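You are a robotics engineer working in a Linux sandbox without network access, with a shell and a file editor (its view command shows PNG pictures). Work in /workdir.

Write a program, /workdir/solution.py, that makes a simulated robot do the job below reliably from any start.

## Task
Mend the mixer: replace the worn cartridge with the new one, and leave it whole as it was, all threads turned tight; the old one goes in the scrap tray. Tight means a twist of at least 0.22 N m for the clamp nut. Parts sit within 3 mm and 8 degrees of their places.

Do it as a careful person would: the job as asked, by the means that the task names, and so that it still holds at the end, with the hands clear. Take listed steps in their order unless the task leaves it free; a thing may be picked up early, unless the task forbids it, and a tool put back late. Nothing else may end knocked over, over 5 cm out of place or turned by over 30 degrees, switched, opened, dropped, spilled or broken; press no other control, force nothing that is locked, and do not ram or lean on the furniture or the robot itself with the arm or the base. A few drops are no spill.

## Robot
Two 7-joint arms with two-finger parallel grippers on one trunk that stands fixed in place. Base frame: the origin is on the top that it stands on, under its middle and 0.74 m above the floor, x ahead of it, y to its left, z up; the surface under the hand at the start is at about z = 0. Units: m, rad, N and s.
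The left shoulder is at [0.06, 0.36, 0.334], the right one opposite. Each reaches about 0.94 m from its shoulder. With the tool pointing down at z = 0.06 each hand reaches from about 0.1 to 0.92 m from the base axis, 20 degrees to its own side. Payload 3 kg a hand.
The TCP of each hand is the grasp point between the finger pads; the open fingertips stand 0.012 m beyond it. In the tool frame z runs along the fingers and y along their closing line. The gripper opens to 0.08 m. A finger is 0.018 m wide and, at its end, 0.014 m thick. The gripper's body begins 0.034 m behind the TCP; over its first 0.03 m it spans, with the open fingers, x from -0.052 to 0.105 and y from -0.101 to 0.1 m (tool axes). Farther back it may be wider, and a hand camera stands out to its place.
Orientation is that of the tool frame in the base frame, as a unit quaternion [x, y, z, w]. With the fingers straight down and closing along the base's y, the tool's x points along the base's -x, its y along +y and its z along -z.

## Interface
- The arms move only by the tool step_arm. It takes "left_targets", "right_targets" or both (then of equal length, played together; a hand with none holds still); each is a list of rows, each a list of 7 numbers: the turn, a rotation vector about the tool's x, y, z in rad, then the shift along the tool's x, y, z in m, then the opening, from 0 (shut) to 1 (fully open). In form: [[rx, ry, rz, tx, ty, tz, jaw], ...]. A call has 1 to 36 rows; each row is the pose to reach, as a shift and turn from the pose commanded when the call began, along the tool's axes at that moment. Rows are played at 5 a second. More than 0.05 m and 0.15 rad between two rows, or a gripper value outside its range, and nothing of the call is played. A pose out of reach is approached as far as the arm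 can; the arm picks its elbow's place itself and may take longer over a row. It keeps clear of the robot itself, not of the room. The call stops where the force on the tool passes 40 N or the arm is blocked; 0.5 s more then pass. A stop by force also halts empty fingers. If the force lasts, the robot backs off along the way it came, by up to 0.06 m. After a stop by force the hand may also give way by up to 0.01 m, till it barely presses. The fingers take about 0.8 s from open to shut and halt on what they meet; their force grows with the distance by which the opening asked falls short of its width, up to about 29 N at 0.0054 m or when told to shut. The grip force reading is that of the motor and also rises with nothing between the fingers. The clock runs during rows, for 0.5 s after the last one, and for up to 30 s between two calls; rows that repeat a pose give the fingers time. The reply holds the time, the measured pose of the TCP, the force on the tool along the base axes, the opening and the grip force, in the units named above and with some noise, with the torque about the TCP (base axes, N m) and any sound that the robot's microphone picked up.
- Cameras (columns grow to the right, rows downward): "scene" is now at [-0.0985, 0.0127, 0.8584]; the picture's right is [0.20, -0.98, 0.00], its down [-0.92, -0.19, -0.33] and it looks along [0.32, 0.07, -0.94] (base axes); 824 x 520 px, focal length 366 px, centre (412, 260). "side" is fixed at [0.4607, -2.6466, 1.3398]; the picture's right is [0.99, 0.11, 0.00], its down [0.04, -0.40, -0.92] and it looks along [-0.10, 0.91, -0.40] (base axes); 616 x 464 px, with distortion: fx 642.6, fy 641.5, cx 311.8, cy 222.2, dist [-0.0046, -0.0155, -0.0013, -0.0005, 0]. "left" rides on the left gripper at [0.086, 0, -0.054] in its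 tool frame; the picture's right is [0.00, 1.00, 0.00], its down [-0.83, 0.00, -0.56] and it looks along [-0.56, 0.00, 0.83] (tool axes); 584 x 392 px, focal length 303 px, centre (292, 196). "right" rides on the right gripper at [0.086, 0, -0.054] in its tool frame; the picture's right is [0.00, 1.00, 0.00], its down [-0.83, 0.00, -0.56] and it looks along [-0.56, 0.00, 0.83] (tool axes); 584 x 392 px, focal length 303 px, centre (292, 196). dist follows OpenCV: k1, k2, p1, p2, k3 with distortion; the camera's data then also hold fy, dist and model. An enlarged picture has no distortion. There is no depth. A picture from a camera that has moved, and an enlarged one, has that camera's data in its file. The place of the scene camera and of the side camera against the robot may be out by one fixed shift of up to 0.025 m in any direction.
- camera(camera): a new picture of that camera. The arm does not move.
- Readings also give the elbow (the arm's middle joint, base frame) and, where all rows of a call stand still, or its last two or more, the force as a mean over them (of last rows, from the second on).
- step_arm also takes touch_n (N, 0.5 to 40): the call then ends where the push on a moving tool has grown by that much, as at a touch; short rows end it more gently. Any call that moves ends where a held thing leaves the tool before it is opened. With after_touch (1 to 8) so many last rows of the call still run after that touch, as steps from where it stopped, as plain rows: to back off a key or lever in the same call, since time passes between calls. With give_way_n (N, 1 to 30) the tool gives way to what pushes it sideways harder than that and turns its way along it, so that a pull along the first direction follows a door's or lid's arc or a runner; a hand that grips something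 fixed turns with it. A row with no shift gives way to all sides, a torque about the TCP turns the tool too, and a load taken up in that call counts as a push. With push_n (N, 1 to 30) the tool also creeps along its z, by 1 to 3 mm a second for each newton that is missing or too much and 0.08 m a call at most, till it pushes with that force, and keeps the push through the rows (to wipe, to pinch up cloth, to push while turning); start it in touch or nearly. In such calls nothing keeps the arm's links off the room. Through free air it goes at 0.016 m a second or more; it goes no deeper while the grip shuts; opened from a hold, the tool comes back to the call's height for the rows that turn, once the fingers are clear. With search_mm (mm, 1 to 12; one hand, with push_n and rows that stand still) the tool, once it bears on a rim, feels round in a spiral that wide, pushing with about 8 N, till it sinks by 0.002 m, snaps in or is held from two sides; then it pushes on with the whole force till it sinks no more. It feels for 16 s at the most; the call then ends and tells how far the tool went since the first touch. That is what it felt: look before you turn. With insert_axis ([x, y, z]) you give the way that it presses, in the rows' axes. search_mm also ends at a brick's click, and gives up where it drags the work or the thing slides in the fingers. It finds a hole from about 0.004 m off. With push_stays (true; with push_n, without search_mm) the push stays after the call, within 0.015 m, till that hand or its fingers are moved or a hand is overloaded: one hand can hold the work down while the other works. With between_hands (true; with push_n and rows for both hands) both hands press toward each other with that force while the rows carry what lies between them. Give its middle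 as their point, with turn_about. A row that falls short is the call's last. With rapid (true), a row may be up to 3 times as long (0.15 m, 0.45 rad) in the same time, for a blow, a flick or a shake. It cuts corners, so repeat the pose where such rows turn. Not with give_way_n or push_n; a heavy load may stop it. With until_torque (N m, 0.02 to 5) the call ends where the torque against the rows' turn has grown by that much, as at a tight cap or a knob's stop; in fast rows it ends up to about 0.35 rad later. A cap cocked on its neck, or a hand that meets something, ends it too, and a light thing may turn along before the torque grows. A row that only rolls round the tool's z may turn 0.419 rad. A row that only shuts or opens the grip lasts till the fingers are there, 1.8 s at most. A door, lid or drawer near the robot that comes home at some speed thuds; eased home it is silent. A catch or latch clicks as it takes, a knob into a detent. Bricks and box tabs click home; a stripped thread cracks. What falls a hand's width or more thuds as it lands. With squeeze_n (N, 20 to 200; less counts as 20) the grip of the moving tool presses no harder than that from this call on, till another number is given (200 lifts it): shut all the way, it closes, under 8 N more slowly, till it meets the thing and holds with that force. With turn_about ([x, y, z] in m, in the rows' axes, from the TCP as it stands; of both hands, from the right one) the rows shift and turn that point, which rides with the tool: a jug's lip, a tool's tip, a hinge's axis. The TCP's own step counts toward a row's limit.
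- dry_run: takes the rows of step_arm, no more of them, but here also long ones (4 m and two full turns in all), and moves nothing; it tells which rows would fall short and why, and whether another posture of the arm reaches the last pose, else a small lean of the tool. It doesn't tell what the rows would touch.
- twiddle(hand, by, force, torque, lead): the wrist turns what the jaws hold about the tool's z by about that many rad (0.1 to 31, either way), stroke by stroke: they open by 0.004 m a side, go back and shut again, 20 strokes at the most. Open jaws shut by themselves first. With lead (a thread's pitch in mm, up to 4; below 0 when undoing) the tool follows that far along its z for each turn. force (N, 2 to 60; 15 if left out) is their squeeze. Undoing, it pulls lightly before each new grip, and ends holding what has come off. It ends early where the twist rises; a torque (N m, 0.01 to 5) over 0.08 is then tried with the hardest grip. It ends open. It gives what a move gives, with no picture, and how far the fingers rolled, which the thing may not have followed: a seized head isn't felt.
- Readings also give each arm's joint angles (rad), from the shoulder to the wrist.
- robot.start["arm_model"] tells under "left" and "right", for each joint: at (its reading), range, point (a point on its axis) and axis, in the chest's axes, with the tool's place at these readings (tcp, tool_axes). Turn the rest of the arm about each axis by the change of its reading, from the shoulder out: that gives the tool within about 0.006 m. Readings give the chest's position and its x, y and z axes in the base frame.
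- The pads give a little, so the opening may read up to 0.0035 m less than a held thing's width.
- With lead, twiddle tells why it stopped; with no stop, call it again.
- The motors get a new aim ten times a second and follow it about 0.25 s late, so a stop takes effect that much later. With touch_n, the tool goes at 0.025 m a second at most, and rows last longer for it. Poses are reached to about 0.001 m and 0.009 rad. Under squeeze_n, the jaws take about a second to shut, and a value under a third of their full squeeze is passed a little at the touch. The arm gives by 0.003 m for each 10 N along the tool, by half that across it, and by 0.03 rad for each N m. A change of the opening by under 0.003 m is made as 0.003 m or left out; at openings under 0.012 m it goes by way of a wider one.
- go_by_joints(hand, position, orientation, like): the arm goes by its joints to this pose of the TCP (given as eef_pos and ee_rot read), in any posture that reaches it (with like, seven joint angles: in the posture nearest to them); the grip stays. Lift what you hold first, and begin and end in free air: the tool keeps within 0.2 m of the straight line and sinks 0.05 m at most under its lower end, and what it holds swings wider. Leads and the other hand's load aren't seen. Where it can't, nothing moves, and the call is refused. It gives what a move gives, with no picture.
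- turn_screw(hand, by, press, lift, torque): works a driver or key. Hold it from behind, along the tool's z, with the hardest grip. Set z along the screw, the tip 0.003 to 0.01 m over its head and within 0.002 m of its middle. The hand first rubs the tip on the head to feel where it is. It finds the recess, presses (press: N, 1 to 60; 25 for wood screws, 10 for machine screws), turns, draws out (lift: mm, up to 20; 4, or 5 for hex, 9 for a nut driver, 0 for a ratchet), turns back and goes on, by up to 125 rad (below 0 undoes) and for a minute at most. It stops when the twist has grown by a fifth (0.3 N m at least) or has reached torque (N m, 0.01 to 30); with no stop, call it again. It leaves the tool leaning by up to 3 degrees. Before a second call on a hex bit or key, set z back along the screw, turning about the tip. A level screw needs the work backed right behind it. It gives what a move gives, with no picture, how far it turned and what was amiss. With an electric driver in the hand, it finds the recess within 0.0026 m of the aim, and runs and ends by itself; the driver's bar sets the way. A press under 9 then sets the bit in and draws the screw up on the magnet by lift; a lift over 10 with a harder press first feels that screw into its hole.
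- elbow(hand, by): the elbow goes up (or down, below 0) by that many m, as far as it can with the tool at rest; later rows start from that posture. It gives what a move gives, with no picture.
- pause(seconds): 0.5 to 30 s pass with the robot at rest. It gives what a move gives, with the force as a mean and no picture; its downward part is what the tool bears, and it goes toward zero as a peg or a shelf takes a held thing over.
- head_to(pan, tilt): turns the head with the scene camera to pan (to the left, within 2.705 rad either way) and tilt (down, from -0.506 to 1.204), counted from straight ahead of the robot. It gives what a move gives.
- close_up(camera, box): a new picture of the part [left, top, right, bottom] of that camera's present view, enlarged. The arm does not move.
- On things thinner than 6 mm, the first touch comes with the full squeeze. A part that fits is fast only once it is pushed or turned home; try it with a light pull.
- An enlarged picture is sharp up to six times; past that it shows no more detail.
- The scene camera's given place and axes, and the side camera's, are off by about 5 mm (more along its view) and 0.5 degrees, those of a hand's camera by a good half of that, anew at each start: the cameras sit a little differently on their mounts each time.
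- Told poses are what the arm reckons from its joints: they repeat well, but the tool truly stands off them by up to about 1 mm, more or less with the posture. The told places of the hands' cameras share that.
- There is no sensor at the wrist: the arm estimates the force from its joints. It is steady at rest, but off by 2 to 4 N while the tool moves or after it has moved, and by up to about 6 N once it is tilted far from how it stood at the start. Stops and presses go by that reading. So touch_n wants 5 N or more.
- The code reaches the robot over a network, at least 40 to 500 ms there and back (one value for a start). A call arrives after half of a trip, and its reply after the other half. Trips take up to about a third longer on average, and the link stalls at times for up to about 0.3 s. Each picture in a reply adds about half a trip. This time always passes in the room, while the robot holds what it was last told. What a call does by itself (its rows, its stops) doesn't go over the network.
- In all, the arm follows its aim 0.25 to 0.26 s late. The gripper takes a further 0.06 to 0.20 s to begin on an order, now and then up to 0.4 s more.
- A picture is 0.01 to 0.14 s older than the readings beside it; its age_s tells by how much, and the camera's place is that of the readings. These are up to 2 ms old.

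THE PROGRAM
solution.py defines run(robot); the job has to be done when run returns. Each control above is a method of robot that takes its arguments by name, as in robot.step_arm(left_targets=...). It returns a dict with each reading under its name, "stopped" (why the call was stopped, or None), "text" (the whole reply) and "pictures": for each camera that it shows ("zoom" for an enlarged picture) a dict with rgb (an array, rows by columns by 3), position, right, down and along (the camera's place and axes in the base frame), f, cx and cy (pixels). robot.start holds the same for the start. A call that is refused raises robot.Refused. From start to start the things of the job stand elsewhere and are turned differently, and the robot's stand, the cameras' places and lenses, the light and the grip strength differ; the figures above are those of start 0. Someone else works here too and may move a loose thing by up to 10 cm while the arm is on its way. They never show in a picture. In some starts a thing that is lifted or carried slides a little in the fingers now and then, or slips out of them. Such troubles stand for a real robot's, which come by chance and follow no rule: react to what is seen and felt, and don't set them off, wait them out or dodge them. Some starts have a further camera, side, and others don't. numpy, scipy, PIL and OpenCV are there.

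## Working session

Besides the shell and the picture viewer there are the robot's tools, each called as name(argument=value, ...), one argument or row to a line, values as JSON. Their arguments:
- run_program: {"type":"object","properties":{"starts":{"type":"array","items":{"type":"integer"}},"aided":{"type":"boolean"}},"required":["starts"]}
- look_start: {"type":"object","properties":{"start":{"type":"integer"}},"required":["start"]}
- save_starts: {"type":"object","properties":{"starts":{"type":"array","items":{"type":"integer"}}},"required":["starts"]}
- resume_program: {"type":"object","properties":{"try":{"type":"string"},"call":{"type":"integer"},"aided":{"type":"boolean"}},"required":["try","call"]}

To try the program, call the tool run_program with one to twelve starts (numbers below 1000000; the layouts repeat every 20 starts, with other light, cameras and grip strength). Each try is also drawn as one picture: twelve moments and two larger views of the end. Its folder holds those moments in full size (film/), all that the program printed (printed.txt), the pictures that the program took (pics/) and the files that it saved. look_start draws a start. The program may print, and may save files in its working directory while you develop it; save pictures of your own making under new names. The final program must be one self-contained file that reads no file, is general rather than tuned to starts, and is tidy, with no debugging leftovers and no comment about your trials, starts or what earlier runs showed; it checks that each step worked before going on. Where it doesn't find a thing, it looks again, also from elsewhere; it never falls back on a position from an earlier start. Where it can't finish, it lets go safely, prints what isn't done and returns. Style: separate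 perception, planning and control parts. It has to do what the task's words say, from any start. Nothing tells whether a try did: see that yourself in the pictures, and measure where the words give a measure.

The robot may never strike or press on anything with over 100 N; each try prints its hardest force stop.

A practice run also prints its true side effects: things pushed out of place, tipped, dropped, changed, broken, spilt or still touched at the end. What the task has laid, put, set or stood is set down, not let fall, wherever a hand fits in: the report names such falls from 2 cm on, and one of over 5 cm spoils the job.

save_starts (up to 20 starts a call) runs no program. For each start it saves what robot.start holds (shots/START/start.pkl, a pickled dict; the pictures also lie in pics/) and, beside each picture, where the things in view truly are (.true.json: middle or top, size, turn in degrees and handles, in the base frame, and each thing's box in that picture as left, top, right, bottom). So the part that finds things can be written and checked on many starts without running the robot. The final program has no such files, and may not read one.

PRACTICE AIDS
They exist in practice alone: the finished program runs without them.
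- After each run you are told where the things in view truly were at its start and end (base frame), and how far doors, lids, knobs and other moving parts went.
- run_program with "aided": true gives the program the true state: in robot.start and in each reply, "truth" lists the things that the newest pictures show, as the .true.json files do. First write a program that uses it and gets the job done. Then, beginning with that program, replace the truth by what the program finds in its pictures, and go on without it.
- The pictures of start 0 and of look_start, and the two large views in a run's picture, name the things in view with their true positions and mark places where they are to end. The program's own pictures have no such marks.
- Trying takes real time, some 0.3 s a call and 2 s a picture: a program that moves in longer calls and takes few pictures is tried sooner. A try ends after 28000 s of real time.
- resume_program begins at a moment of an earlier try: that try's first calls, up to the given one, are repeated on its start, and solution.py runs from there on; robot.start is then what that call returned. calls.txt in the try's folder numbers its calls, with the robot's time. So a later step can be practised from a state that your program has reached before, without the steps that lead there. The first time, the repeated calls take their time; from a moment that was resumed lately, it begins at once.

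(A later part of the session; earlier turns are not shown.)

```bash
cd /workdir && cat src/40_reach.py src/45_plan.py src/50_control.py
```

```text
# =============================================================================
# Planning: reach, clearance and routes
# =============================================================================

REACH = (0.305, 0.76)          # of the wrist from its shoulder, seen from above
TWIST_RANGE = (-2.0, 1.85)     # of the last joint, as far as the elbow stays up
HANDEDNESS = {"left": 1, "right": -1}
FULL_OPENING = 0.08
HOVER = 0.08                   # how far back from its work a hand arrives and looks
TRAVEL_HEIGHT = 0.078          # whatever travels stays above all that stands loose on the bench
TOUCHING, ROOMY = 0.0015, 0.02


@dataclass(frozen=True)
class Move:
    """A pose for a hand to work in, and how wide its fingers are as it comes and goes."""
    side: str
    tool: Pose
    opening: float

    def is_like(self, other):
        return self.side == other.side and close_to(self.tool, other.tool, 0.03, 0.3)


def close_to(pose, other, distance, angle):
    return (np.linalg.norm(pose.origin - other.origin) < distance
            and np.linalg.norm(turn_between(pose.axes, other.axes)) < angle)


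def tool_axes(yaw, pitch=0.0, roll=0.0):
    """At zero the tool points down and its camera looks along x. Pitch raises the camera."""
    return Rotation.from_euler("ZXY", [yaw, roll, np.pi + pitch]).as_matrix()


def yaw_of(tool):
    return bearing(tool.axes[:, 1]) - np.pi / 2


def backed(tool, distance):
    return tool.shifted(-distance * tool.axes[:, 2])


def stance_of(side, tool):
    """A tool pose as seen from the shoulder: distance, bearing, height, twist, pitch and roll."""
    way, (x_up, y_up, z_up) = tool.origin - SHOULDERS[side], tool.axes[2]
    twist = HANDEDNESS[side] * wrap(yaw_of(tool) - bearing(way))
    return np.array([np.hypot(*way[:2]), bearing(way), way[2], twist, np.arctan2(x_up, -z_up),
                     np.arcsin(np.clip(y_up, -1, 1))])


def tool_at(side, stance):
    distance, azimuth, height, twist, pitch, roll = stance
    return Pose(SHOULDERS[side] + distance * unit(azimuth) + height * UP,
                tool_axes(azimuth + HANDEDNESS[side] * twist, pitch, roll))


def rest_move(side):
    return Move(side, tool_at(side, [0.38, 0.32 * HANDEDNESS[side], 0.38, 0, 0, 0]), FULL_OPENING)


def strain(side, tool):
    """How awkward a pose is for this arm; infinite where it is out of reach."""
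    distance, _, _, twist, _, _ = stance_of(side, backed(tool, HINGE_BACK))
    if not (REACH[0] <= distance <= REACH[1] and TWIST_RANGE[0] <= twist <= TWIST_RANGE[1]):
        return np.inf
    return (0.02 * twist ** 2 + 0.1 * ramp(abs(twist), 1.55, 2.0)
            + 0.2 * ramp(distance, REACH[0] + 0.04, REACH[0]) + 0.2 * ramp(distance, 0.66, REACH[1]))


@lru_cache(maxsize=64)
def cloud(shape):
    return np.vstack([shape.points, shape.skin[0]])


@lru_cache(maxsize=64)
def hand_cloud(opening):
    """Points all over the hand, in the tool frame."""
    return np.vstack([cloud(fingers(opening)), cloud(HAND), cloud(WRIST)])


@lru_cache(maxsize=1)
def hand_corners():
    """The points of the hand that can be its lowest."""
    points = hand_cloud(FULL_OPENING)
    return points[ConvexHull(points).vertices]


@lru_cache(maxsize=64)
def corridor(opening):
    """Points that the hand passes on its way in from its hover pose."""
    return np.vstack([hand_cloud(opening), hand_cloud(opening)[::3] - HOVER * UP]
                     + [fingers(opening).points - back * UP for back in (0.012, 0.025, 0.04)])


def forearm_cloud(side, tool):
    """Points all over the forearm, as it stands with the elbow up."""
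    pivot, along = backed(tool, HINGE_BACK).origin, tool.axes[:, 2]
    home = SHOULDERS[side] - pivot
    slope = np.interp(np.hypot(*home[:2]), REACH, (1.1, 0.45))
    to_elbow = np.cos(slope) * unit(bearing(home)) + np.sin(slope) * UP
    level = np.cross(to_elbow, UP)
    hinge = np.cross(along, to_elbow) + 1e-6 * level
    hinge *= np.sign(hinge @ level) / np.linalg.norm(hinge)
    forearm = Pose(pivot + HINGE_OFFSET * np.cross(hinge, along),
                   np.column_stack([to_elbow, hinge, np.cross(to_elbow, hinge)]))
    return forearm.outer(cloud(FOREARM))


def gaps(obstacles, points, enough=ROOMY):
    """The least distance of the points from each obstacle, counted up to enough."""
    least = np.full(len(obstacles), enough)
    for index, (shape, pose) in enumerate(obstacles):
        local = pose.inner(points)
        near = ((local > shape.low - enough) & (local < shape.high + enough)).all(1)
        if near.any():
            least[index] = min(enough, shape.distance(local[near]).min())
    return least


def crowding(obstacles, points):
    """A cost for coming near things; infinite where the points touch one, or the bench."""
    if points[:, 2].min() < TOUCHING:
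        return np.inf
    room = gaps(obstacles, points)
    return np.inf if (room < TOUCHING).any() else 0.4 * np.sum((1 - room / ROOMY) ** 3)


def but_trunk(obstacles):
    return [thing for thing in obstacles if thing[0] not in (MAST, ARM_COLUMN)]


def crowding_of(obstacles, move, hand=corridor):
    """The cost of a move for what the hand and the forearm come near."""
    return (crowding(obstacles, move.tool.outer(hand(move.opening)))
            + crowding(but_trunk(obstacles), forearm_cloud(move.side, move.tool)))


def cheapest_first(offers, surcharge):
    """The options of (cost, option) pairs, in the order of cost plus surcharge. The surcharge is
    only worked out as far as needed; an infinite one rules an option out."""
    waiting = []
    for index, (cost, option) in enumerate(sorted(offers, key=lambda offer: offer[0])):
        while waiting and waiting[0][0] <= cost + 0.03:
            yield heapq.heappop(waiting)[2]
        total = cost + surcharge(option) if cost < np.inf else cost
        if total < np.inf:
            heapq.heappush(waiting, (total, index, option))
    yield from (option for _, _, option in sorted(waiting))


def stances_along(corners, stride=0.03, swing=0.12):
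    """Stances in short steps through these corners, without the first."""
    steps = []
    for start, end in zip(corners, corners[1:]):
        out, round_, up, twist, pitch, roll = np.abs(end - start)
        count = max(np.linalg.norm([out, round_ * max(start[0], end[0]), up]) / stride,
                    np.linalg.norm([round_ + twist, pitch, roll]) / swing)
        steps += list(np.linspace(start, end, int(np.ceil(count)) + 1)[1:])
    return steps


def plan_routes(obstacles, side, start, goal, points):
    """Ways from a stance to a tool pose: up, across as low as the things on the way allow, and
    down. points: the hand and its load, in the tool frame. The robot minds its own trunk."""
    obstacles, end = but_trunk(obstacles), stance_of(side, goal)
    lower, higher = sorted([start[2], end[2]])

    def clouds(stances):
        tools = [tool_at(side, stance) for stance in stances]
        return np.vstack([tool.outer(points) for tool in tools]
                         + [forearm_cloud(side, tool) for tool in tools])

    def raise_clear(track):
        """Lift a level track until the way is free. Gives how far that is over both its ends."""
        swept = clouds([track[0], *stances_along(track, 0.02, 0.15)])
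        for rise in np.arange(max(0.0, TRAVEL_HEIGHT - swept[:, 2].min()), 0.3, 0.012):
            if (gaps(obstacles, swept + rise * UP) >= wanted).all():
                track[:, 2] += rise
                upright = stances_along([start, track[0]]) + stances_along([track[-1], end])
                free = (gaps(obstacles, clouds([end, *upright])) >= np.minimum(wanted, 0.004)).all()
                return max(0.0, track[0, 2] - higher) if free and track[0, 2] < 0.45 else np.inf
        return np.inf

    wanted = np.minimum(*(gaps(obstacles, clouds([stance])) for stance in (start, end))) - 0.002
    turn_first, turn_last = np.r_[start[:3], end[3:]], np.r_[end[:3], start[3:]]
    farther, nearer = ((start + end) / 2 + [out, 0, 0, 0, 0, 0] for out in (0.07, -0.08))
    nearer[0] = max(nearer[0], REACH[0] + 0.01)
    offers = []
    for cost, height in [(0.0, higher)] + [(0.2, lower)] * int(higher > lower + 0.05):
        for rank, between in enumerate(([], [turn_first], [turn_last], [nearer], [farther])):
            track = np.array([start, *between, end])
            track[:, 2] = height
            offers.append((cost + 0.03 * rank, track))
    for track in cheapest_first(offers, raise_clear):
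        yield [tool_at(side, stance) for stance in stances_along([start, *track, end])]
# =============================================================================
# Planning: where to look from, how to take a part, and where to set it down
# =============================================================================

PITCHES = np.radians(np.arange(-36, 73, 4))
LOOK_OFFSETS = np.array([(0, 0, 0), (-0.02, 0, 0.04), (-0.04, 0, 0.09), (-0.1, 0, 0.06), (-0.2, 0, 0.12),
                         (0, 0.05, 0.03), (0, -0.05, 0.03), (0, 0.11, 0.08), (0, -0.11, 0.08)])
SPOT_GRID = lattice(np.arange(0.08, 0.6, 0.02), np.arange(-0.5, 0.5, 0.02), [0.0])


def ranked_sides(world):
    """The hands, first the one that has the mixer best within its reach."""
    return sorted(SHOULDERS, key=lambda side: (
        not 0.36 < np.linalg.norm(world.mixer.origin - SHOULDERS[side]) < 0.66, side == "left"))


def working_side(world):
    return ranked_sides(world)[0]


def finger_room(name):
    """The openings with which to come to a part, the wider one first."""
    return [min(FULL_OPENING, PARTS[name].width + spare) for spare in (0.028, 0.012)]


def plan_looks(world, sides, target, now, unlike=(), rise=HOVER + 0.01):
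    """Poses from which a hand's camera has a clear view of a point. now: the hands' poses.
    unlike: poses whose direction of view is not to be repeated."""
    obstacles, offers = world.obstacles(), []
    for side in sides:
        for yaw in headings(16):
            alike = sum(ramp(abs(wrap(yaw - yaw_of(tool))), 1.4, 0.0) for tool in unlike)
            turning = 0.02 * abs(wrap(yaw - yaw_of(now[side])))
            for offset in LOOK_OFFSETS:
                tool = Pose(target + turn(yaw * UP) @ offset + rise * UP, tool_axes(yaw))
                cost = 0.3 * sides.index(side) + 2 * alike + turning + 3 * np.linalg.norm(offset)
                offers.append((cost + strain(side, tool), Move(side, tool, FULL_OPENING)))
    patch = target + 0.02 * unit(headings(8))
    screens = [thing for thing in obstacles if thing[0] is not STRANGER
               and gaps([thing], target[None])[0] > 0.004]

    def surcharge(move):
        eye = move.tool.outer(HAND_CAMERA)
        hidden = np.any([shape.hides(pose.inner(patch), pose.inner(eye))
                         for shape, pose in screens], 0)
        return 3 * crowding_of(obstacles, move, hand_cloud) + hidden.mean()

    return cheapest_first(offers, surcharge)


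def lean_of(held):
    """How far a held part's axis is turned about the closing line from a straight hold."""
    return float(np.arctan2(-held.axes[0, 2], -held.axes[2, 2]))


def layings(name, held):
    """The pitches at which a held part can be set on a floor so that it comes to rest, as
    (cost, pitch, quarter turns from upright). Gravity does what the hand cannot."""
    part, lean = PARTS[name], lean_of(held)
    pitches = np.append(PITCHES, np.clip(-lean, PITCHES[0], PITCHES[-1]))
    ups = np.stack([np.sin(pitches), 0 * pitches, -np.cos(pitches)])
    room = (hand_corners() @ ups).min(0) - (held.outer(part.shape.points) @ ups).min(0)
    tilts = np.abs(wrap(pitches + lean))
    quarters = np.rint(tilts / (np.pi / 2))
    askew = np.abs(tilts - quarters * np.pi / 2)
    steady = (room > TOUCHING) & (askew < np.where(quarters == 0, part.topple, 0.24))
    costs = quarters * (1 + askew) + askew + 0.15 * np.abs(pitches)
    return sorted(zip(costs[steady], pitches[steady], quarters[steady]))


def straight_holds(name, pose):
    """Tool poses that hold a part along its axis."""
    return [pose @ Pose(PARTS[name].grip * UP, tool_axes(angle)) for angle in headings(36)]


def slanted_holds(name, pose):
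    """Tool poses with the closing line square to a part's axis and about level, as (cost, pose)."""
    level = np.cross(UP, pose.axes[:, 2]) + 1e-3 * pose.axes[:, 1]
    for angle in bearing(level @ pose.axes) + headings(24):
        closing = pose.axes @ unit(angle)
        roll = np.arcsin(np.clip(closing[2], -1, 1))
        for pitch in PITCHES if abs(roll) < 0.3 else ():
            axes = tool_axes(bearing(closing) - np.pi / 2, pitch, roll)
            for rank, height in enumerate(PARTS[name].waists):
                for back in (0.0, 0.004, 0.008):
                    cost = 0.1 + 0.05 * rank + 10 * back + 0.1 * abs(pitch) + 0.5 * abs(roll)
                    yield cost, backed(Pose(pose.outer(height * UP), axes), back)


def plan_fittings(world, side, name, held):
    """Poses of the hand in which the part that it holds is on its seat."""
    if held.axes[2, 2] > -0.97:
        return []
    angles = [0.0] if PARTS[name].keyed else headings(36)
    tools = [world.seat(name).turned(angle * UP) @ held.inverse() for angle in angles]
    return [Move(side, tool, finger_room(name)[0]) for tool in tools if strain(side, tool) < np.inf]


def rank_at_mixer(world, name, moves, now):
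    """These moves of a hand at the mixer, the roomiest first."""
    obstacles = world.obstacles(name, "body", *world.fitted)
    offers = [(strain(move.side, move.tool) + 0.02 * abs(wrap(yaw_of(move.tool) - yaw_of(now))), move)
              for move in moves]
    return cheapest_first(offers, partial(crowding_of, obstacles))


def can_close(name, pose, tool, opening):
    """Whether the fingers get to the part's round side without meeting the rest of it."""
    part = [(PARTS[name].shape, pose)]
    return (gaps(part, tool.outer(corridor(opening)))[0] >= TOUCHING
            and gaps(part, tool.outer(cloud(fingers(PARTS[name].width + 0.005))))[0] >= TOUCHING)


def plan_removals(world, side, name, now):
    """Holds on a part that sits on its seat."""
    seat, opening = world.seat(name), finger_room(name)[0]
    tools = [tool for tool in straight_holds(name, seat)
             if name != "lever" or abs(tool.axes[:, 0] @ seat.axes[:, 0]) > 0.98]
    return rank_at_mixer(world, name, [Move(side, tool, opening) for tool in tools], now)


def plan_grasps(world, name, takers, to_fit=False):
    """Holds on a loose part. Best are those with which one of the takers can fit it or stand it
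    upright at once, then those that bring it nearer to that."""
    pose, offers = world.loose[name], []
    holds = [(0.0, tool) for tool in straight_holds(name, pose)] if pose.tilt < 0.6 else []
    for cost, tool in holds + list(slanted_holds(name, pose)):
        if tool.outer(hand_corners())[:, 2].min() < TOUCHING:
            continue
        held, straight = tool.inverse() @ pose, cost == 0.0
        strains = {side: strain(side, tool) for side in SHOULDERS}
        ways = layings(name, held) if min(strains.values()) < np.inf else []
        for side in SHOULDERS if ways else ():
            total = cost + strains[side] + ways[0][0] + (0.6 * (side != takers[0]) if side in takers
                                                         else 1.0)
            if to_fit and straight and side in takers:
                fittings = plan_fittings(world, side, name, held) if PARTS[name].keyed else None
                total += -2.0 if fittings is None else min(
                    [0.0] + [strain(side, fitting.tool) - 2.0 for fitting in fittings])
            if straight and PARTS[name].keyed:
                total += 0.1 * abs(held.heading)
            offers += [(total + 0.15 * rank, Move(side, tool, opening))
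                       for rank, opening in enumerate(finger_room(name))]
    obstacles = world.obstacles(name)

    def surcharge(move):
        closes = can_close(name, pose, move.tool, move.opening)
        return crowding_of(obstacles, move) if closes else np.inf

    return cheapest_first(offers, surcharge)


def bench_spots(world, name, sides):
    """Roomy places on the bare bench, near the mixer and well within these hands' reach, as
    (cost, place)."""
    things = world.obstacles(name) + [(WHOLE_MIXER, world.mixer)]
    room = np.min([shape.distance(pose.inner(SPOT_GRID + height * UP)) for shape, pose in things
                   for height in (0.005, 0.04)], 0) - PARTS[name].radius
    cells = np.rint((SPOT_GRID[:, :2] - [MAP_X[0], MAP_Y[0]]) / MAP_CELL).astype(int)
    bare = world.bare[cells[:, 0], cells[:, 1]] - PARTS[name].radius
    from_mixer = np.linalg.norm(SPOT_GRID - world.mixer.origin, axis=1)
    from_trunk = np.min([shape.distance(pose.inner(SPOT_GRID)) for shape, pose in TRUNK], 0)
    costs = (2 * from_mixer + 0.8 * ramp(room, 0.06, 0.01) ** 2 + 0.3 * ramp(bare, 0.03, 0.0)
             + 0.2 * ramp(from_trunk, 0.15, 0.05))
    if world.leaflet is not None:
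        costs += 0.6 * ramp(world.leaflet.inner(SPOT_GRID)[:, 0], -0.02, 0.08)
    costs[(room < 0.012) | (bare < 0.0) | (from_mixer < 0.11)] = np.inf
    for side in sides:
        distance = np.linalg.norm(SPOT_GRID - SHOULDERS[side], axis=1)
        costs += 0.4 * ramp(distance, 0.37, REACH[0]) + 0.4 * ramp(distance, 0.62, REACH[1])
        costs[(distance < REACH[0] + 0.015) | (distance > REACH[1] - 0.04)] = np.inf
    return [(costs[i], SPOT_GRID[i]) for i in np.argsort(costs)[:60] if costs[i] < np.inf]


def tray_spots(world):
    """Places on the tray's floor, the middle first, as (cost, place)."""
    shifts = lattice([-0.022, 0.0, 0.022], [-0.018, 0.0, 0.018], [TRAY_FLOOR])
    return [(8 * np.hypot(*shift[:2]), world.tray.outer(shift)) for shift in shifts]


def plan_puts(world, side, name, held, spots, now):
    """Poses of the hand in which the part that it holds touches down on one of these spots."""
    part, offers = PARTS[name], []
    ways = layings(name, held)
    for way_cost, pitch, quarters in ways[:2] + ways[3:8:2]:
        for yaw in headings(24):
            tool = Pose(np.zeros(3), tool_axes(yaw, pitch))
            pose = tool @ held
            foot = np.r_[pose.outer(part.shape.middle[2] * UP)[:2], part.lowest(pose)]
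            cost = way_cost + 0.02 * abs(wrap(yaw - yaw_of(now)))
            if part.keyed and quarters == 0:
                cost += 0.05 * abs(wrap(pose.heading - world.mixer.heading))
            for spot_cost, spot in spots:
                move = Move(side, tool.shifted(spot - foot), finger_room(name)[1])
                # A part left lying is best taken again from either side, with the wrist half turned
                crosswise = 0.3 * abs(np.cos(stance_of(side, move.tool)[3])) * (quarters > 0)
                offers.append((cost + spot_cost + crosswise + strain(side, move.tool), move))
    obstacles = world.obstacles(name)
    load = held.outer(part.shape.points)

    def surcharge(move):
        placed = move.tool.outer(load)
        placed[:, 2] = np.maximum(placed[:, 2], placed[:, 2].min() + 0.008)
        return (crowding_of(obstacles, replace(move, opening=finger_room(name)[0]))
                + crowding(obstacles, placed))

    return cheapest_first(offers, surcharge)


def tray_takers(world):
    """The hands that can stand a cartridge in the tray, the working hand first."""
    held = Pose(PARTS["old"].grip * UP, tool_axes(0.0))
    return [side for side in ranked_sides(world) if next(plan_puts(
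        world, side, "old", held, tray_spots(world), rest_move(side).tool), None) is not None]
# =============================================================================
# Control: one arm's moves, grips and touches
# =============================================================================

class Arm:
    """One arm. Rows are counted from where the tool is measured to be, so that each call takes
    out what the last one left over."""
    ROWS_A_CALL = 22

    def __init__(self, robot, side):
        self.robot, self.side = robot, side
        self.sounds = ""
        self.read(robot.start)
        self.jaw = min(1.0, self.opening / FULL_OPENING)

    def read(self, reply):
        def reading(name):
            return reply[f"{self.side}_{name}"]

        self.tool = Pose(np.array(reading("eef_pos"), float),
                         Rotation.from_quat(reading("ee_rot")).as_matrix())
        self.opening, self.joints = reading("opening"), reading("joint angles")
        self.sounds += "".join(line for line in reply["text"].splitlines() if line.startswith("heard"))

    @property
    def stance(self):
        stance = stance_of(self.side, self.tool)
        stance[3] = self.joints[6] + wrap(stance[3] - self.joints[6])
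        return stance

    @property
    def is_numb(self):
        """With the upper arm upright and turned about itself, forces are told poorly."""
        return abs(self.joints[1]) < 0.3 and abs(self.joints[2]) > 0.4

    def call(self, control, **arguments):
        """Use one of the robot's controls. Gives why it stopped, or an empty text."""
        try:
            reply = getattr(self.robot, control)(**arguments)
        except self.robot.Refused as refusal:
            raise Trouble(f"the {self.side} arm refused a move: {refusal}") from refusal
        self.read(reply)
        stop = reply["stopped"] or ""
        if "left the tool" in stop:
            raise Slipped(f"a part slipped out of the {self.side} hand")
        if "out of reach" in reply["text"]:
            raise Stopped(f"the {self.side} arm fell short")
        return stop

    def rows(self, poses):
        """The rows for these poses, with turns that run on past half a turn."""
        rows, last = [], np.zeros(3)
        for pose in poses:
            step = self.tool.inverse() @ pose
            short = Rotation.from_matrix(step.axes).as_rotvec()
            long = short * (1 - 2 * np.pi / max(np.linalg.norm(short), 1e-9))
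            last = short if np.linalg.norm(short - last) <= np.linalg.norm(long - last) else long
            rows.append([float(value) for value in (*last, *step.origin, self.jaw)])
        return {f"{self.side}_targets": rows}

    def can_follow(self, poses):
        picks = np.unique(np.linspace(0, len(poses) - 1, 34).round().astype(int))
        try:
            return "fall short" not in self.robot.dry_run(**self.rows([poses[i] for i in picks]))["text"]
        except self.robot.Refused:
            return False

    def follow(self, poses, touch=None):
        """Go through these poses. With touch (N) the move ends at that push; tells whether it did."""
        options = {} if touch is None else {"touch_n": touch}
        for first in range(0, len(poses), self.ROWS_A_CALL):
            stop = self.call("step_arm", **self.rows(poses[first:first + self.ROWS_A_CALL]), **options)
            if "as much as was asked" in stop:
                return True
            if stop:
                raise Stopped(f"the {self.side} hand was stopped: {stop}")
        return False

    def travel(self, poses, opening=None):
        """Go through these poses and come to rest, opening an empty hand on the way."""
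        if opening is not None:
            self.jaw = opening / FULL_OPENING
        self.follow(poses + poses[-1:] * 2)

    def line_to(self, goal, stride=0.025):
        way, swing = goal.origin - self.tool.origin, turn_between(self.tool.axes, goal.axes)
        count = int(max(np.linalg.norm(way) / stride, np.linalg.norm(swing) / 0.1)) + 1
        return [self.tool.turned(share * swing).shifted(share * way)
                for share in np.arange(1, count + 1) / count]

    def move_to(self, goal, stride=0.025):
        self.travel(self.line_to(goal, stride))

    def feel_to(self, goal, force=7.0, stride=0.002):
        """Go slowly and straight toward a pose. Tells whether something stopped the tool."""
        return self.follow(self.line_to(goal, stride), force)

    def close_in(self, goal, steps=3):
        """Come to a pose along the tool, ending in short steps that each correct the last."""
        for left in range(steps, -1, -1):
            if self.feel_to(backed(goal, 0.003 * left), 14.0, 0.005):
                raise Trouble(f"the {self.side} hand met something on its way in")

    def set_opening(self, opening, wait=0):
        self.jaw = min(1.0, opening / FULL_OPENING)
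        self.follow([self.tool] * (1 + wait))

    def press(self, force, **options):
        """Push along the tool with this force, standing still otherwise."""
        self.call("step_arm", **self.rows([self.tool] * 5), push_n=force, **options)

    def press_and_twist(self, force, angles):
        """Push along the tool while it turns about its axis through these angles."""
        turns = [self.tool.turned(angle * self.tool.axes[:, 2]) for angle in angles]
        self.call("step_arm", **self.rows(turns), push_n=force)

    def roll(self, angle, advance):
        """Turn about the tool's axis while going this far along it."""
        shares = np.arange(1, 19) / 18
        self.follow([self.tool @ Pose(share * advance * UP, turn(share * angle * UP))
                     for share in shares])

    def twiddle(self, **options):
        stop = self.call("twiddle", hand=self.side, **options)
        self.jaw = min(1.0, self.opening / FULL_OPENING)
        return stop

    def straighten(self):
        """Take the plainest posture on the spot, pointing down with the wrist untwisted."""
        distance, azimuth, height = self.stance[:3]
        tool = tool_at(self.side, [np.clip(distance, 0.36, 0.6), azimuth, height, 0, 0, 0])
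        self.call("go_by_joints", hand=self.side, position=[*map(float, tool.origin)],
                  orientation=[*map(float, Rotation.from_matrix(tool.axes).as_quat())],
                  like=[-HANDEDNESS[self.side] * float(azimuth), 0.0, 0.0, 2.5, 0.0, 0.9, 0.0])

    def pause(self, seconds):
        self.call("pause", seconds=seconds)
```

```bash
cd /workdir && cat src/60_hands.py
```

```text
# =============================================================================
# Skills: looking, taking, carrying and setting down
# =============================================================================

FIRM_PULL = 35.0   # N, more than any push fit holds


class Worker:
    """The robot at the bench: its arms, its cameras and what it knows."""

    def __init__(self, robot):
        self.world = World()
        self.arms = {side: Arm(robot, side) for side in SHOULDERS}
        self.cameras = {side: Camera(robot, side, lambda arm=arm: arm.tool)
                        for side, arm in self.arms.items()}
        self.cameras["scene"] = Camera(robot, "scene")
        self.arm = self.arms["right"]   # the one at work; the other rests
        self.load = self.held = None    # the part in its hand, and its pose in the tool frame
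        self.leads = {}                 # where to begin looking for parts whose pose is not sure
        self.barred = []                # moves on the way to which an arm was stopped

    # --- getting about -------------------------------------------------------

    def go(self, moves, back=HOVER):
        """Bring a hand to the first of these moves that it can get to, stopping short by back."""
        failed = list(self.barred)
        for move in moves:
            if len(failed) > 40:
                break
            if not any(move.is_like(other) for other in failed):
                self.take_turn(move.side)
                try:
                    if self.arrive(move, back):
                        return move
                except Stopped:
                    self.barred.append(move)
                    raise
                failed.append(move)
        self.barred.clear()
        raise Trouble("no hand gets there")

    def arrive(self, move, back):
        """Travel there; an empty hand that is to work there comes anew if its arm is numb."""
        arrived = self.travel(move, back)
        if arrived and back and self.arm.is_numb and not self.load:
            self.unwind(self.arm)
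            return self.travel(move, back)
        return arrived

    def travel(self, move, back=0.0):
        arm, hover = self.arms[move.side], backed(move.tool, back)
        points = hand_cloud(move.opening)
        if self.load:
            points = np.vstack([points, self.held.outer(PARTS[self.load].shape.points[::3])])
        routes = ([arm.line_to(hover)] if close_to(arm.tool, hover, 0.02, 0.2) else
                  plan_routes(self.world.obstacles(), move.side, arm.stance, hover, points))
        for route in routes:
            if arm.can_follow(route + [backed(move.tool, back / 2), move.tool]):
                arm.travel(route, None if self.load else move.opening)
                return True
        return False

    def rest(self, side):
        arm, move = self.arms[side], rest_move(side)
        if not close_to(arm.tool, move.tool, 0.02, 0.2) and not self.travel(move):
            self.unwind(arm)
            if not self.travel(move):
                raise Trouble(f"the {side} hand does not get clear")

    def unwind(self, arm):
        """Lift an empty hand well over everything and straighten its arm."""
        arm.move_to(arm.tool.shifted(max(0.0, 0.33 - arm.tool.origin[2]) * UP))
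        arm.straighten()

    def take_turn(self, side):
        """Let this arm work, with the other out of its way."""
        if self.arm.side != side:
            self.rest(self.arm.side)
            self.arm = self.arms[side]

    def look_from(self, sides, target, unlike=(), rise=HOVER + 0.01):
        now = {side: arm.tool for side, arm in self.arms.items()}
        return self.go(plan_looks(self.world, sides, target, now, unlike, rise), back=0.0)

    # --- looking -------------------------------------------------------------

    def view(self, point=None, size=0.0):
        return self.cameras[self.arm.side].view(point, size)

    def view_of(self, name, pose, margin=0.03):
        shape = PARTS[name].shape
        return self.view(pose.outer(shape.middle), np.max(shape.high - shape.low) + 2 * margin)

    def screens(self, *but):
        """What may stand between the working hand's camera and a thing."""
        hand = [(fingers(round(self.arm.opening + 0.0005 * bool(self.load), 3)), self.arm.tool)]
        if self.load and self.load not in but:
            hand.append((PARTS[self.load].shape, self.arm.tool @ self.held))
        return self.world.sights(*but) + hand

    def calibrate(self, side):
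        """Find how a hand's camera sits, from views of the mixer. The working hand's views also
        tell exactly where the mixer stands."""
        world, camera, tools, views = self.world, self.cameras[side], [], []
        leading = side == working_side(world)
        camera.mount = None
        for _ in range(3):
            target = world.mixer.shifted(0.05 * UP).origin
            tools.append(self.look_from([side], target, tools, rise=0.16).tool)
            views.append(self.view(target, 0.22))
            if leading and len(views) == 1:
                mixer = best_of(search(views[0], WHOLE_MIXER, [world.mixer], 0.04,
                                       LEVEL * [1, 1, 8, 1, 1, 1], step=0.004, swing=0.1), MAYBE)
                if mixer is None:
                    raise Trouble("the hand camera does not show the mixer")
                world.mixer = Pose.level(mixer.origin * [1, 1, 0], mixer.heading)
        doubt = (0.005, 0.005, 0.03) if leading else (0.001, 0.001, 0.003)
        mount, mixer, support = fit_mount(views, world, doubt)
        if support < (0.55 if leading else SURE):
            raise Trouble(f"the {side} hand's views of the mixer do not agree")
        camera.mount = mount
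        if leading:
            world.mixer = mixer

    def ready_camera(self, side):
        """Calibrate this hand's camera before its first use. Tells whether the hand had to move."""
        needed = self.cameras[side].mount is None
        if needed:
            self.calibrate(side)
        return needed

    def survey(self):
        """Look over the bench from the head with both arms at rest; find the tray again."""
        for side in self.arms:
            self.rest(side)
        world, scene = self.world, self.cameras["scene"]
        view = scene.view()
        world.leaflet = find_leaflet(view, world.sights("leaflet")) or world.leaflet
        world.tray = find_tray(view, world.sights("tray", "leaflet")) or world.tray
        world.bench, world.bare = bench_maps(view, world)
        return view

    def wide_views(self, lead):
        """Views of the bench for as long as they are wanted: over the lead, from the head, and
        from all round the mixer."""
        middle = self.world.mixer.origin
        if lead is not None:
            self.look_with_any(lead * [1, 1, 0], rise=0.24)
            yield self.view()
        whole = self.survey()
        yield self.cameras["scene"].view(middle, 0.5)
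        yield whole
        for angle in headings(6):
            with suppress(Trouble):
                self.look_with_any(middle + 0.16 * unit(angle), rise=0.24)
                yield self.view()

    def look_with_any(self, target, unlike=(), rise=HOVER + 0.01):
        """Bring a hand with a calibrated camera over a point."""
        while self.ready_camera(self.look_from(ranked_sides(self.world), target, unlike, rise).side):
            pass

    def inspect(self, name, spot):
        """Look at a spot closely, from as many sides as it takes. Gives the part's pose or None."""
        world, tools, views = self.world, [], []
        aloft = np.linalg.norm((spot - world.mixer.origin)[:2]) < 0.03
        target = spot * [1, 1, 0] + (world.summit if aloft else PARTS[name].shape.middle[2]) * UP
        for count in range(1, 5):
            self.look_with_any(target, tools, HOVER + (0.03 if aloft else 0.015))
            tools.append(self.arm.tool)
            views.append(self.view(target, 0.17 if name == "lever" else 0.13))
            merit, poses = examine(views, world, name, target, self.screens(name))
            if merit < (MAYBE if count < 3 else SURE):
                return None
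            pose = replace(poses[-1], origin=np.mean([pose.origin for pose in poses], 0))
            target, lead = pose.outer(PARTS[name].shape.middle), np.inf
            if name == "new" and pose.tilt < 0.6:
                angle, lead = turn_to_tab(views, poses, world.sights("leaflet", name))
                pose = pose.turned(angle * pose.axes[:, 2])
            plain = pose.tilt < 0.03 and not aloft and name != "new"
            if merit >= SURE and (plain or count > 1) and (lead > 6 or count == 4):
                return pose
        return None

    def locate(self, name):
        """Make sure of where a loose part is, searching for it if need be."""
        world = self.world
        if name in world.loose and name not in self.leads:
            return
        lead, known = self.leads.get(name), world.loose.pop(name, None)
        if lead is not None:
            world.strangers.append(lead * [1, 1, 0])
        world.strangers.append(world.mixer.origin + (world.summit - 0.02) * UP)
        pose = None if known is None else self.inspect(name, lead)
        if pose is None:
            pose = self.hunt(name, lead)
        world.strangers.clear()
        world.loose[name] = pose
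        self.leads.pop(name, None)

    def hunt(self, name, lead):
        tried = []
        for view in self.wide_views(lead):
            for sighting in find_anywhere(view, self.world, name, self.screens(name))[:3]:
                spot = sighting.pose.outer(PARTS[name].shape.middle)
                if sighting.merit >= MAYBE and all(np.linalg.norm(spot - old) > 0.015 for old in tried):
                    tried.append(spot)
                    with suppress(Trouble):
                        pose = self.inspect(name, spot)
                        if pose is not None:
                            return pose
        raise Trouble(f"the {PARTS[name].title} is nowhere to be seen")

    def doubt(self, name, place):
        self.leads[name] = np.array(place, float)

    def is_holding(self):
        return self.load is not None and self.arm.opening > PARTS[self.load].width - 0.01

    def check_hold(self):
        """See how the part sits in the hand now."""
        name, arm = self.load, self.arm
        if not self.is_holding():
            raise Slipped(f"the {PARTS[name].title} is not in the hand")
        held = find_in_hand(self.view_of(name, arm.tool @ self.held, 0.018), name, arm.tool,
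                            self.held, self.screens(name))
        self.held = self.held if held is None else held

    # --- taking and setting down ---------------------------------------------

    def close_on(self, name):
        self.arm.set_opening(0.0)
        if abs(self.arm.opening - PARTS[name].width) > 0.005:
            raise Trouble(f"the fingers did not close on the {PARTS[name].title}")

    def grip(self, name, pose):
        self.close_on(name)
        self.note_held(name, pose)

    def note_held(self, name, pose):
        held = self.arm.tool.inverse() @ pose
        self.load = name
        self.held = held.shifted([0.0, -held.outer(PARTS[name].waists[0] * UP)[1], 0.0])
        self.world.loose.pop(name, None)

    def comes_free(self, force, way=UP):
        """Whether what is in the fingers follows them under a pull of no more than this."""
        return not self.arm.feel_to(self.arm.tool.shifted(0.014 * way), force)

    def lift_clear(self, way=UP):
        """Draw the held part this way until it is free of the mixer or off the bench."""
        part, arm = PARTS[self.load], self.arm
        if not self.comes_free(FIRM_PULL, way):
            self.let_go()
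            raise Trouble(f"the {part.title} does not come free")
        pose = arm.tool @ self.held
        aloft = np.linalg.norm((pose.origin - self.world.mixer.origin)[:2]) < 0.03
        rise = (self.world.summit + 0.015 if aloft else HOVER) - part.lowest(pose)
        arm.move_to(arm.tool.shifted(max(rise, 0.001) * way), 0.012)
        self.check_hold()

    def pick_up(self, name, takers, to_fit=False):
        world = self.world
        for _ in range(5):
            self.locate(name)
            pose = world.loose[name]
            move = self.go(plan_grasps(world, name, takers, to_fit))
            if self.ready_camera(move.side):
                continue
            seen = find_again(self.view_of(name, pose), name, pose, self.screens(name))
            self.doubt(name, pose.outer(PARTS[name].shape.middle))
            if seen is not None and close_to(seen, pose, 0.012, 0.25):
                self.arm.close_in(seen @ pose.inverse() @ move.tool)
                self.grip(name, seen)
                aloft = seen.origin[2] > 0.06
                return self.lift_clear(UP if aloft else -move.tool.axes[:, 2])
        raise Trouble(f"the {PARTS[name].title} does not stay where it was seen")

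    def put_down(self, spots, is_ready):
        """Set the held part on one of the spots that spots() gives. is_ready(view, place) looks at
        the place from above, and notes what it sees."""
        name, arm = self.load, self.arm
        for _ in range(5):
            move = self.go(plan_puts(self.world, arm.side, name, self.held, spots(), arm.tool))
            place = (move.tool @ self.held).outer(PARTS[name].shape.middle[2] * UP)
            if is_ready(self.view(), place * [1, 1, 0]):
                break
        else:
            raise Trouble(f"there is no free place for the {PARTS[name].title}")
        self.check_hold()
        floor = self.world.floor(place)
        tool = move.tool.shifted((floor - PARTS[name].lowest(move.tool @ self.held)) * UP)
        if arm.feel_to(backed(tool, 0.02), 12.0, 0.005):
            self.world.strangers.append(place * [1, 1, 0])
            raise Trouble(f"something is in the way of the {PARTS[name].title}")
        arm.feel_to(tool.shifted(-0.004 * UP))
        self.let_go()

    def let_go(self):
        """Open the fingers, a crack at first so that the part settles between them, and back off."""
        name, arm = self.load, self.arm
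        pose = arm.tool @ self.held
        self.load = None
        self.world.loose[name] = pose
        self.doubt(name, pose.outer(PARTS[name].shape.middle))
        if pose.tilt > 0.1:
            arm.set_opening(PARTS[name].width + 0.005, wait=4)
        arm.set_opening(finger_room(name)[0])
        arm.move_to(backed(arm.tool, HOVER), 0.015)

    def confirm(self, name):
        """See whether a part that was let go stands where it was left."""
        pose = self.world.loose[name]
        if pose.tilt < 0.1:
            upright = Pose.level([*pose.origin[:2], self.world.floor(pose.origin)], pose.heading)
            seen = find_again(self.view_of(name, upright), name, upright, self.screens(name))
            if seen is not None:
                self.world.loose[name] = seen
                del self.leads[name]

    def put_on_bench(self, takers):
        """Set the held part down, as near upright as can be, for the first of these hands."""
        name, world = self.load, self.world

        def is_free(view, place):
            screens = self.screens("tray", "leaflet", *world.loose)
            if is_bare(view, place, PARTS[name].radius + 0.012, screens):
                return True
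            world.strangers.append(place)
            return False

        self.put_down(partial(bench_spots, world, name, {self.arm.side, *takers[:1]}), is_free)
        self.confirm(name)

    def put_in_tray(self):
        name, world = self.load, self.world

        def has_stayed(view, _):
            tray = find_tray(view, self.screens("tray"))
            if tray is None:
                raise Trouble("the tray is not where it was")
            stayed = np.linalg.norm(tray.origin - world.tray.origin) < 0.008
            world.tray = tray
            return stayed

        self.put_down(partial(tray_spots, world), has_stayed)
        self.confirm(name)

    def recover(self):
        """After a trouble, get the hand free: set down what it still holds, or note where that
        may have fallen."""
        arm = self.arm
        if self.load:
            arm.pause(1.5)
        if self.is_holding():
            self.lift_clear()
            return self.put_on_bench([working_side(self.world)])
        if self.load:
            self.doubt(self.load, arm.tool.origin)
            self.load = None
        arm.set_opening(max(arm.opening, 0.02) + 0.016 if arm.opening > 0.01 else 0.0)
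        if arm.tool.origin[2] < 0.15:
            arm.move_to(backed(arm.tool, HOVER), 0.015)

    def give_up(self):
        """Set down whatever is still held, right where the hand is, and get the hand clear."""
        arm = self.arm
        with suppress(Trouble):
            if self.is_holding():
                arm.feel_to(arm.tool.shifted(-arm.tool.origin[2] * UP), stride=0.004)
                self.let_go()
        with suppress(Trouble):
            self.rest(arm.side)
```

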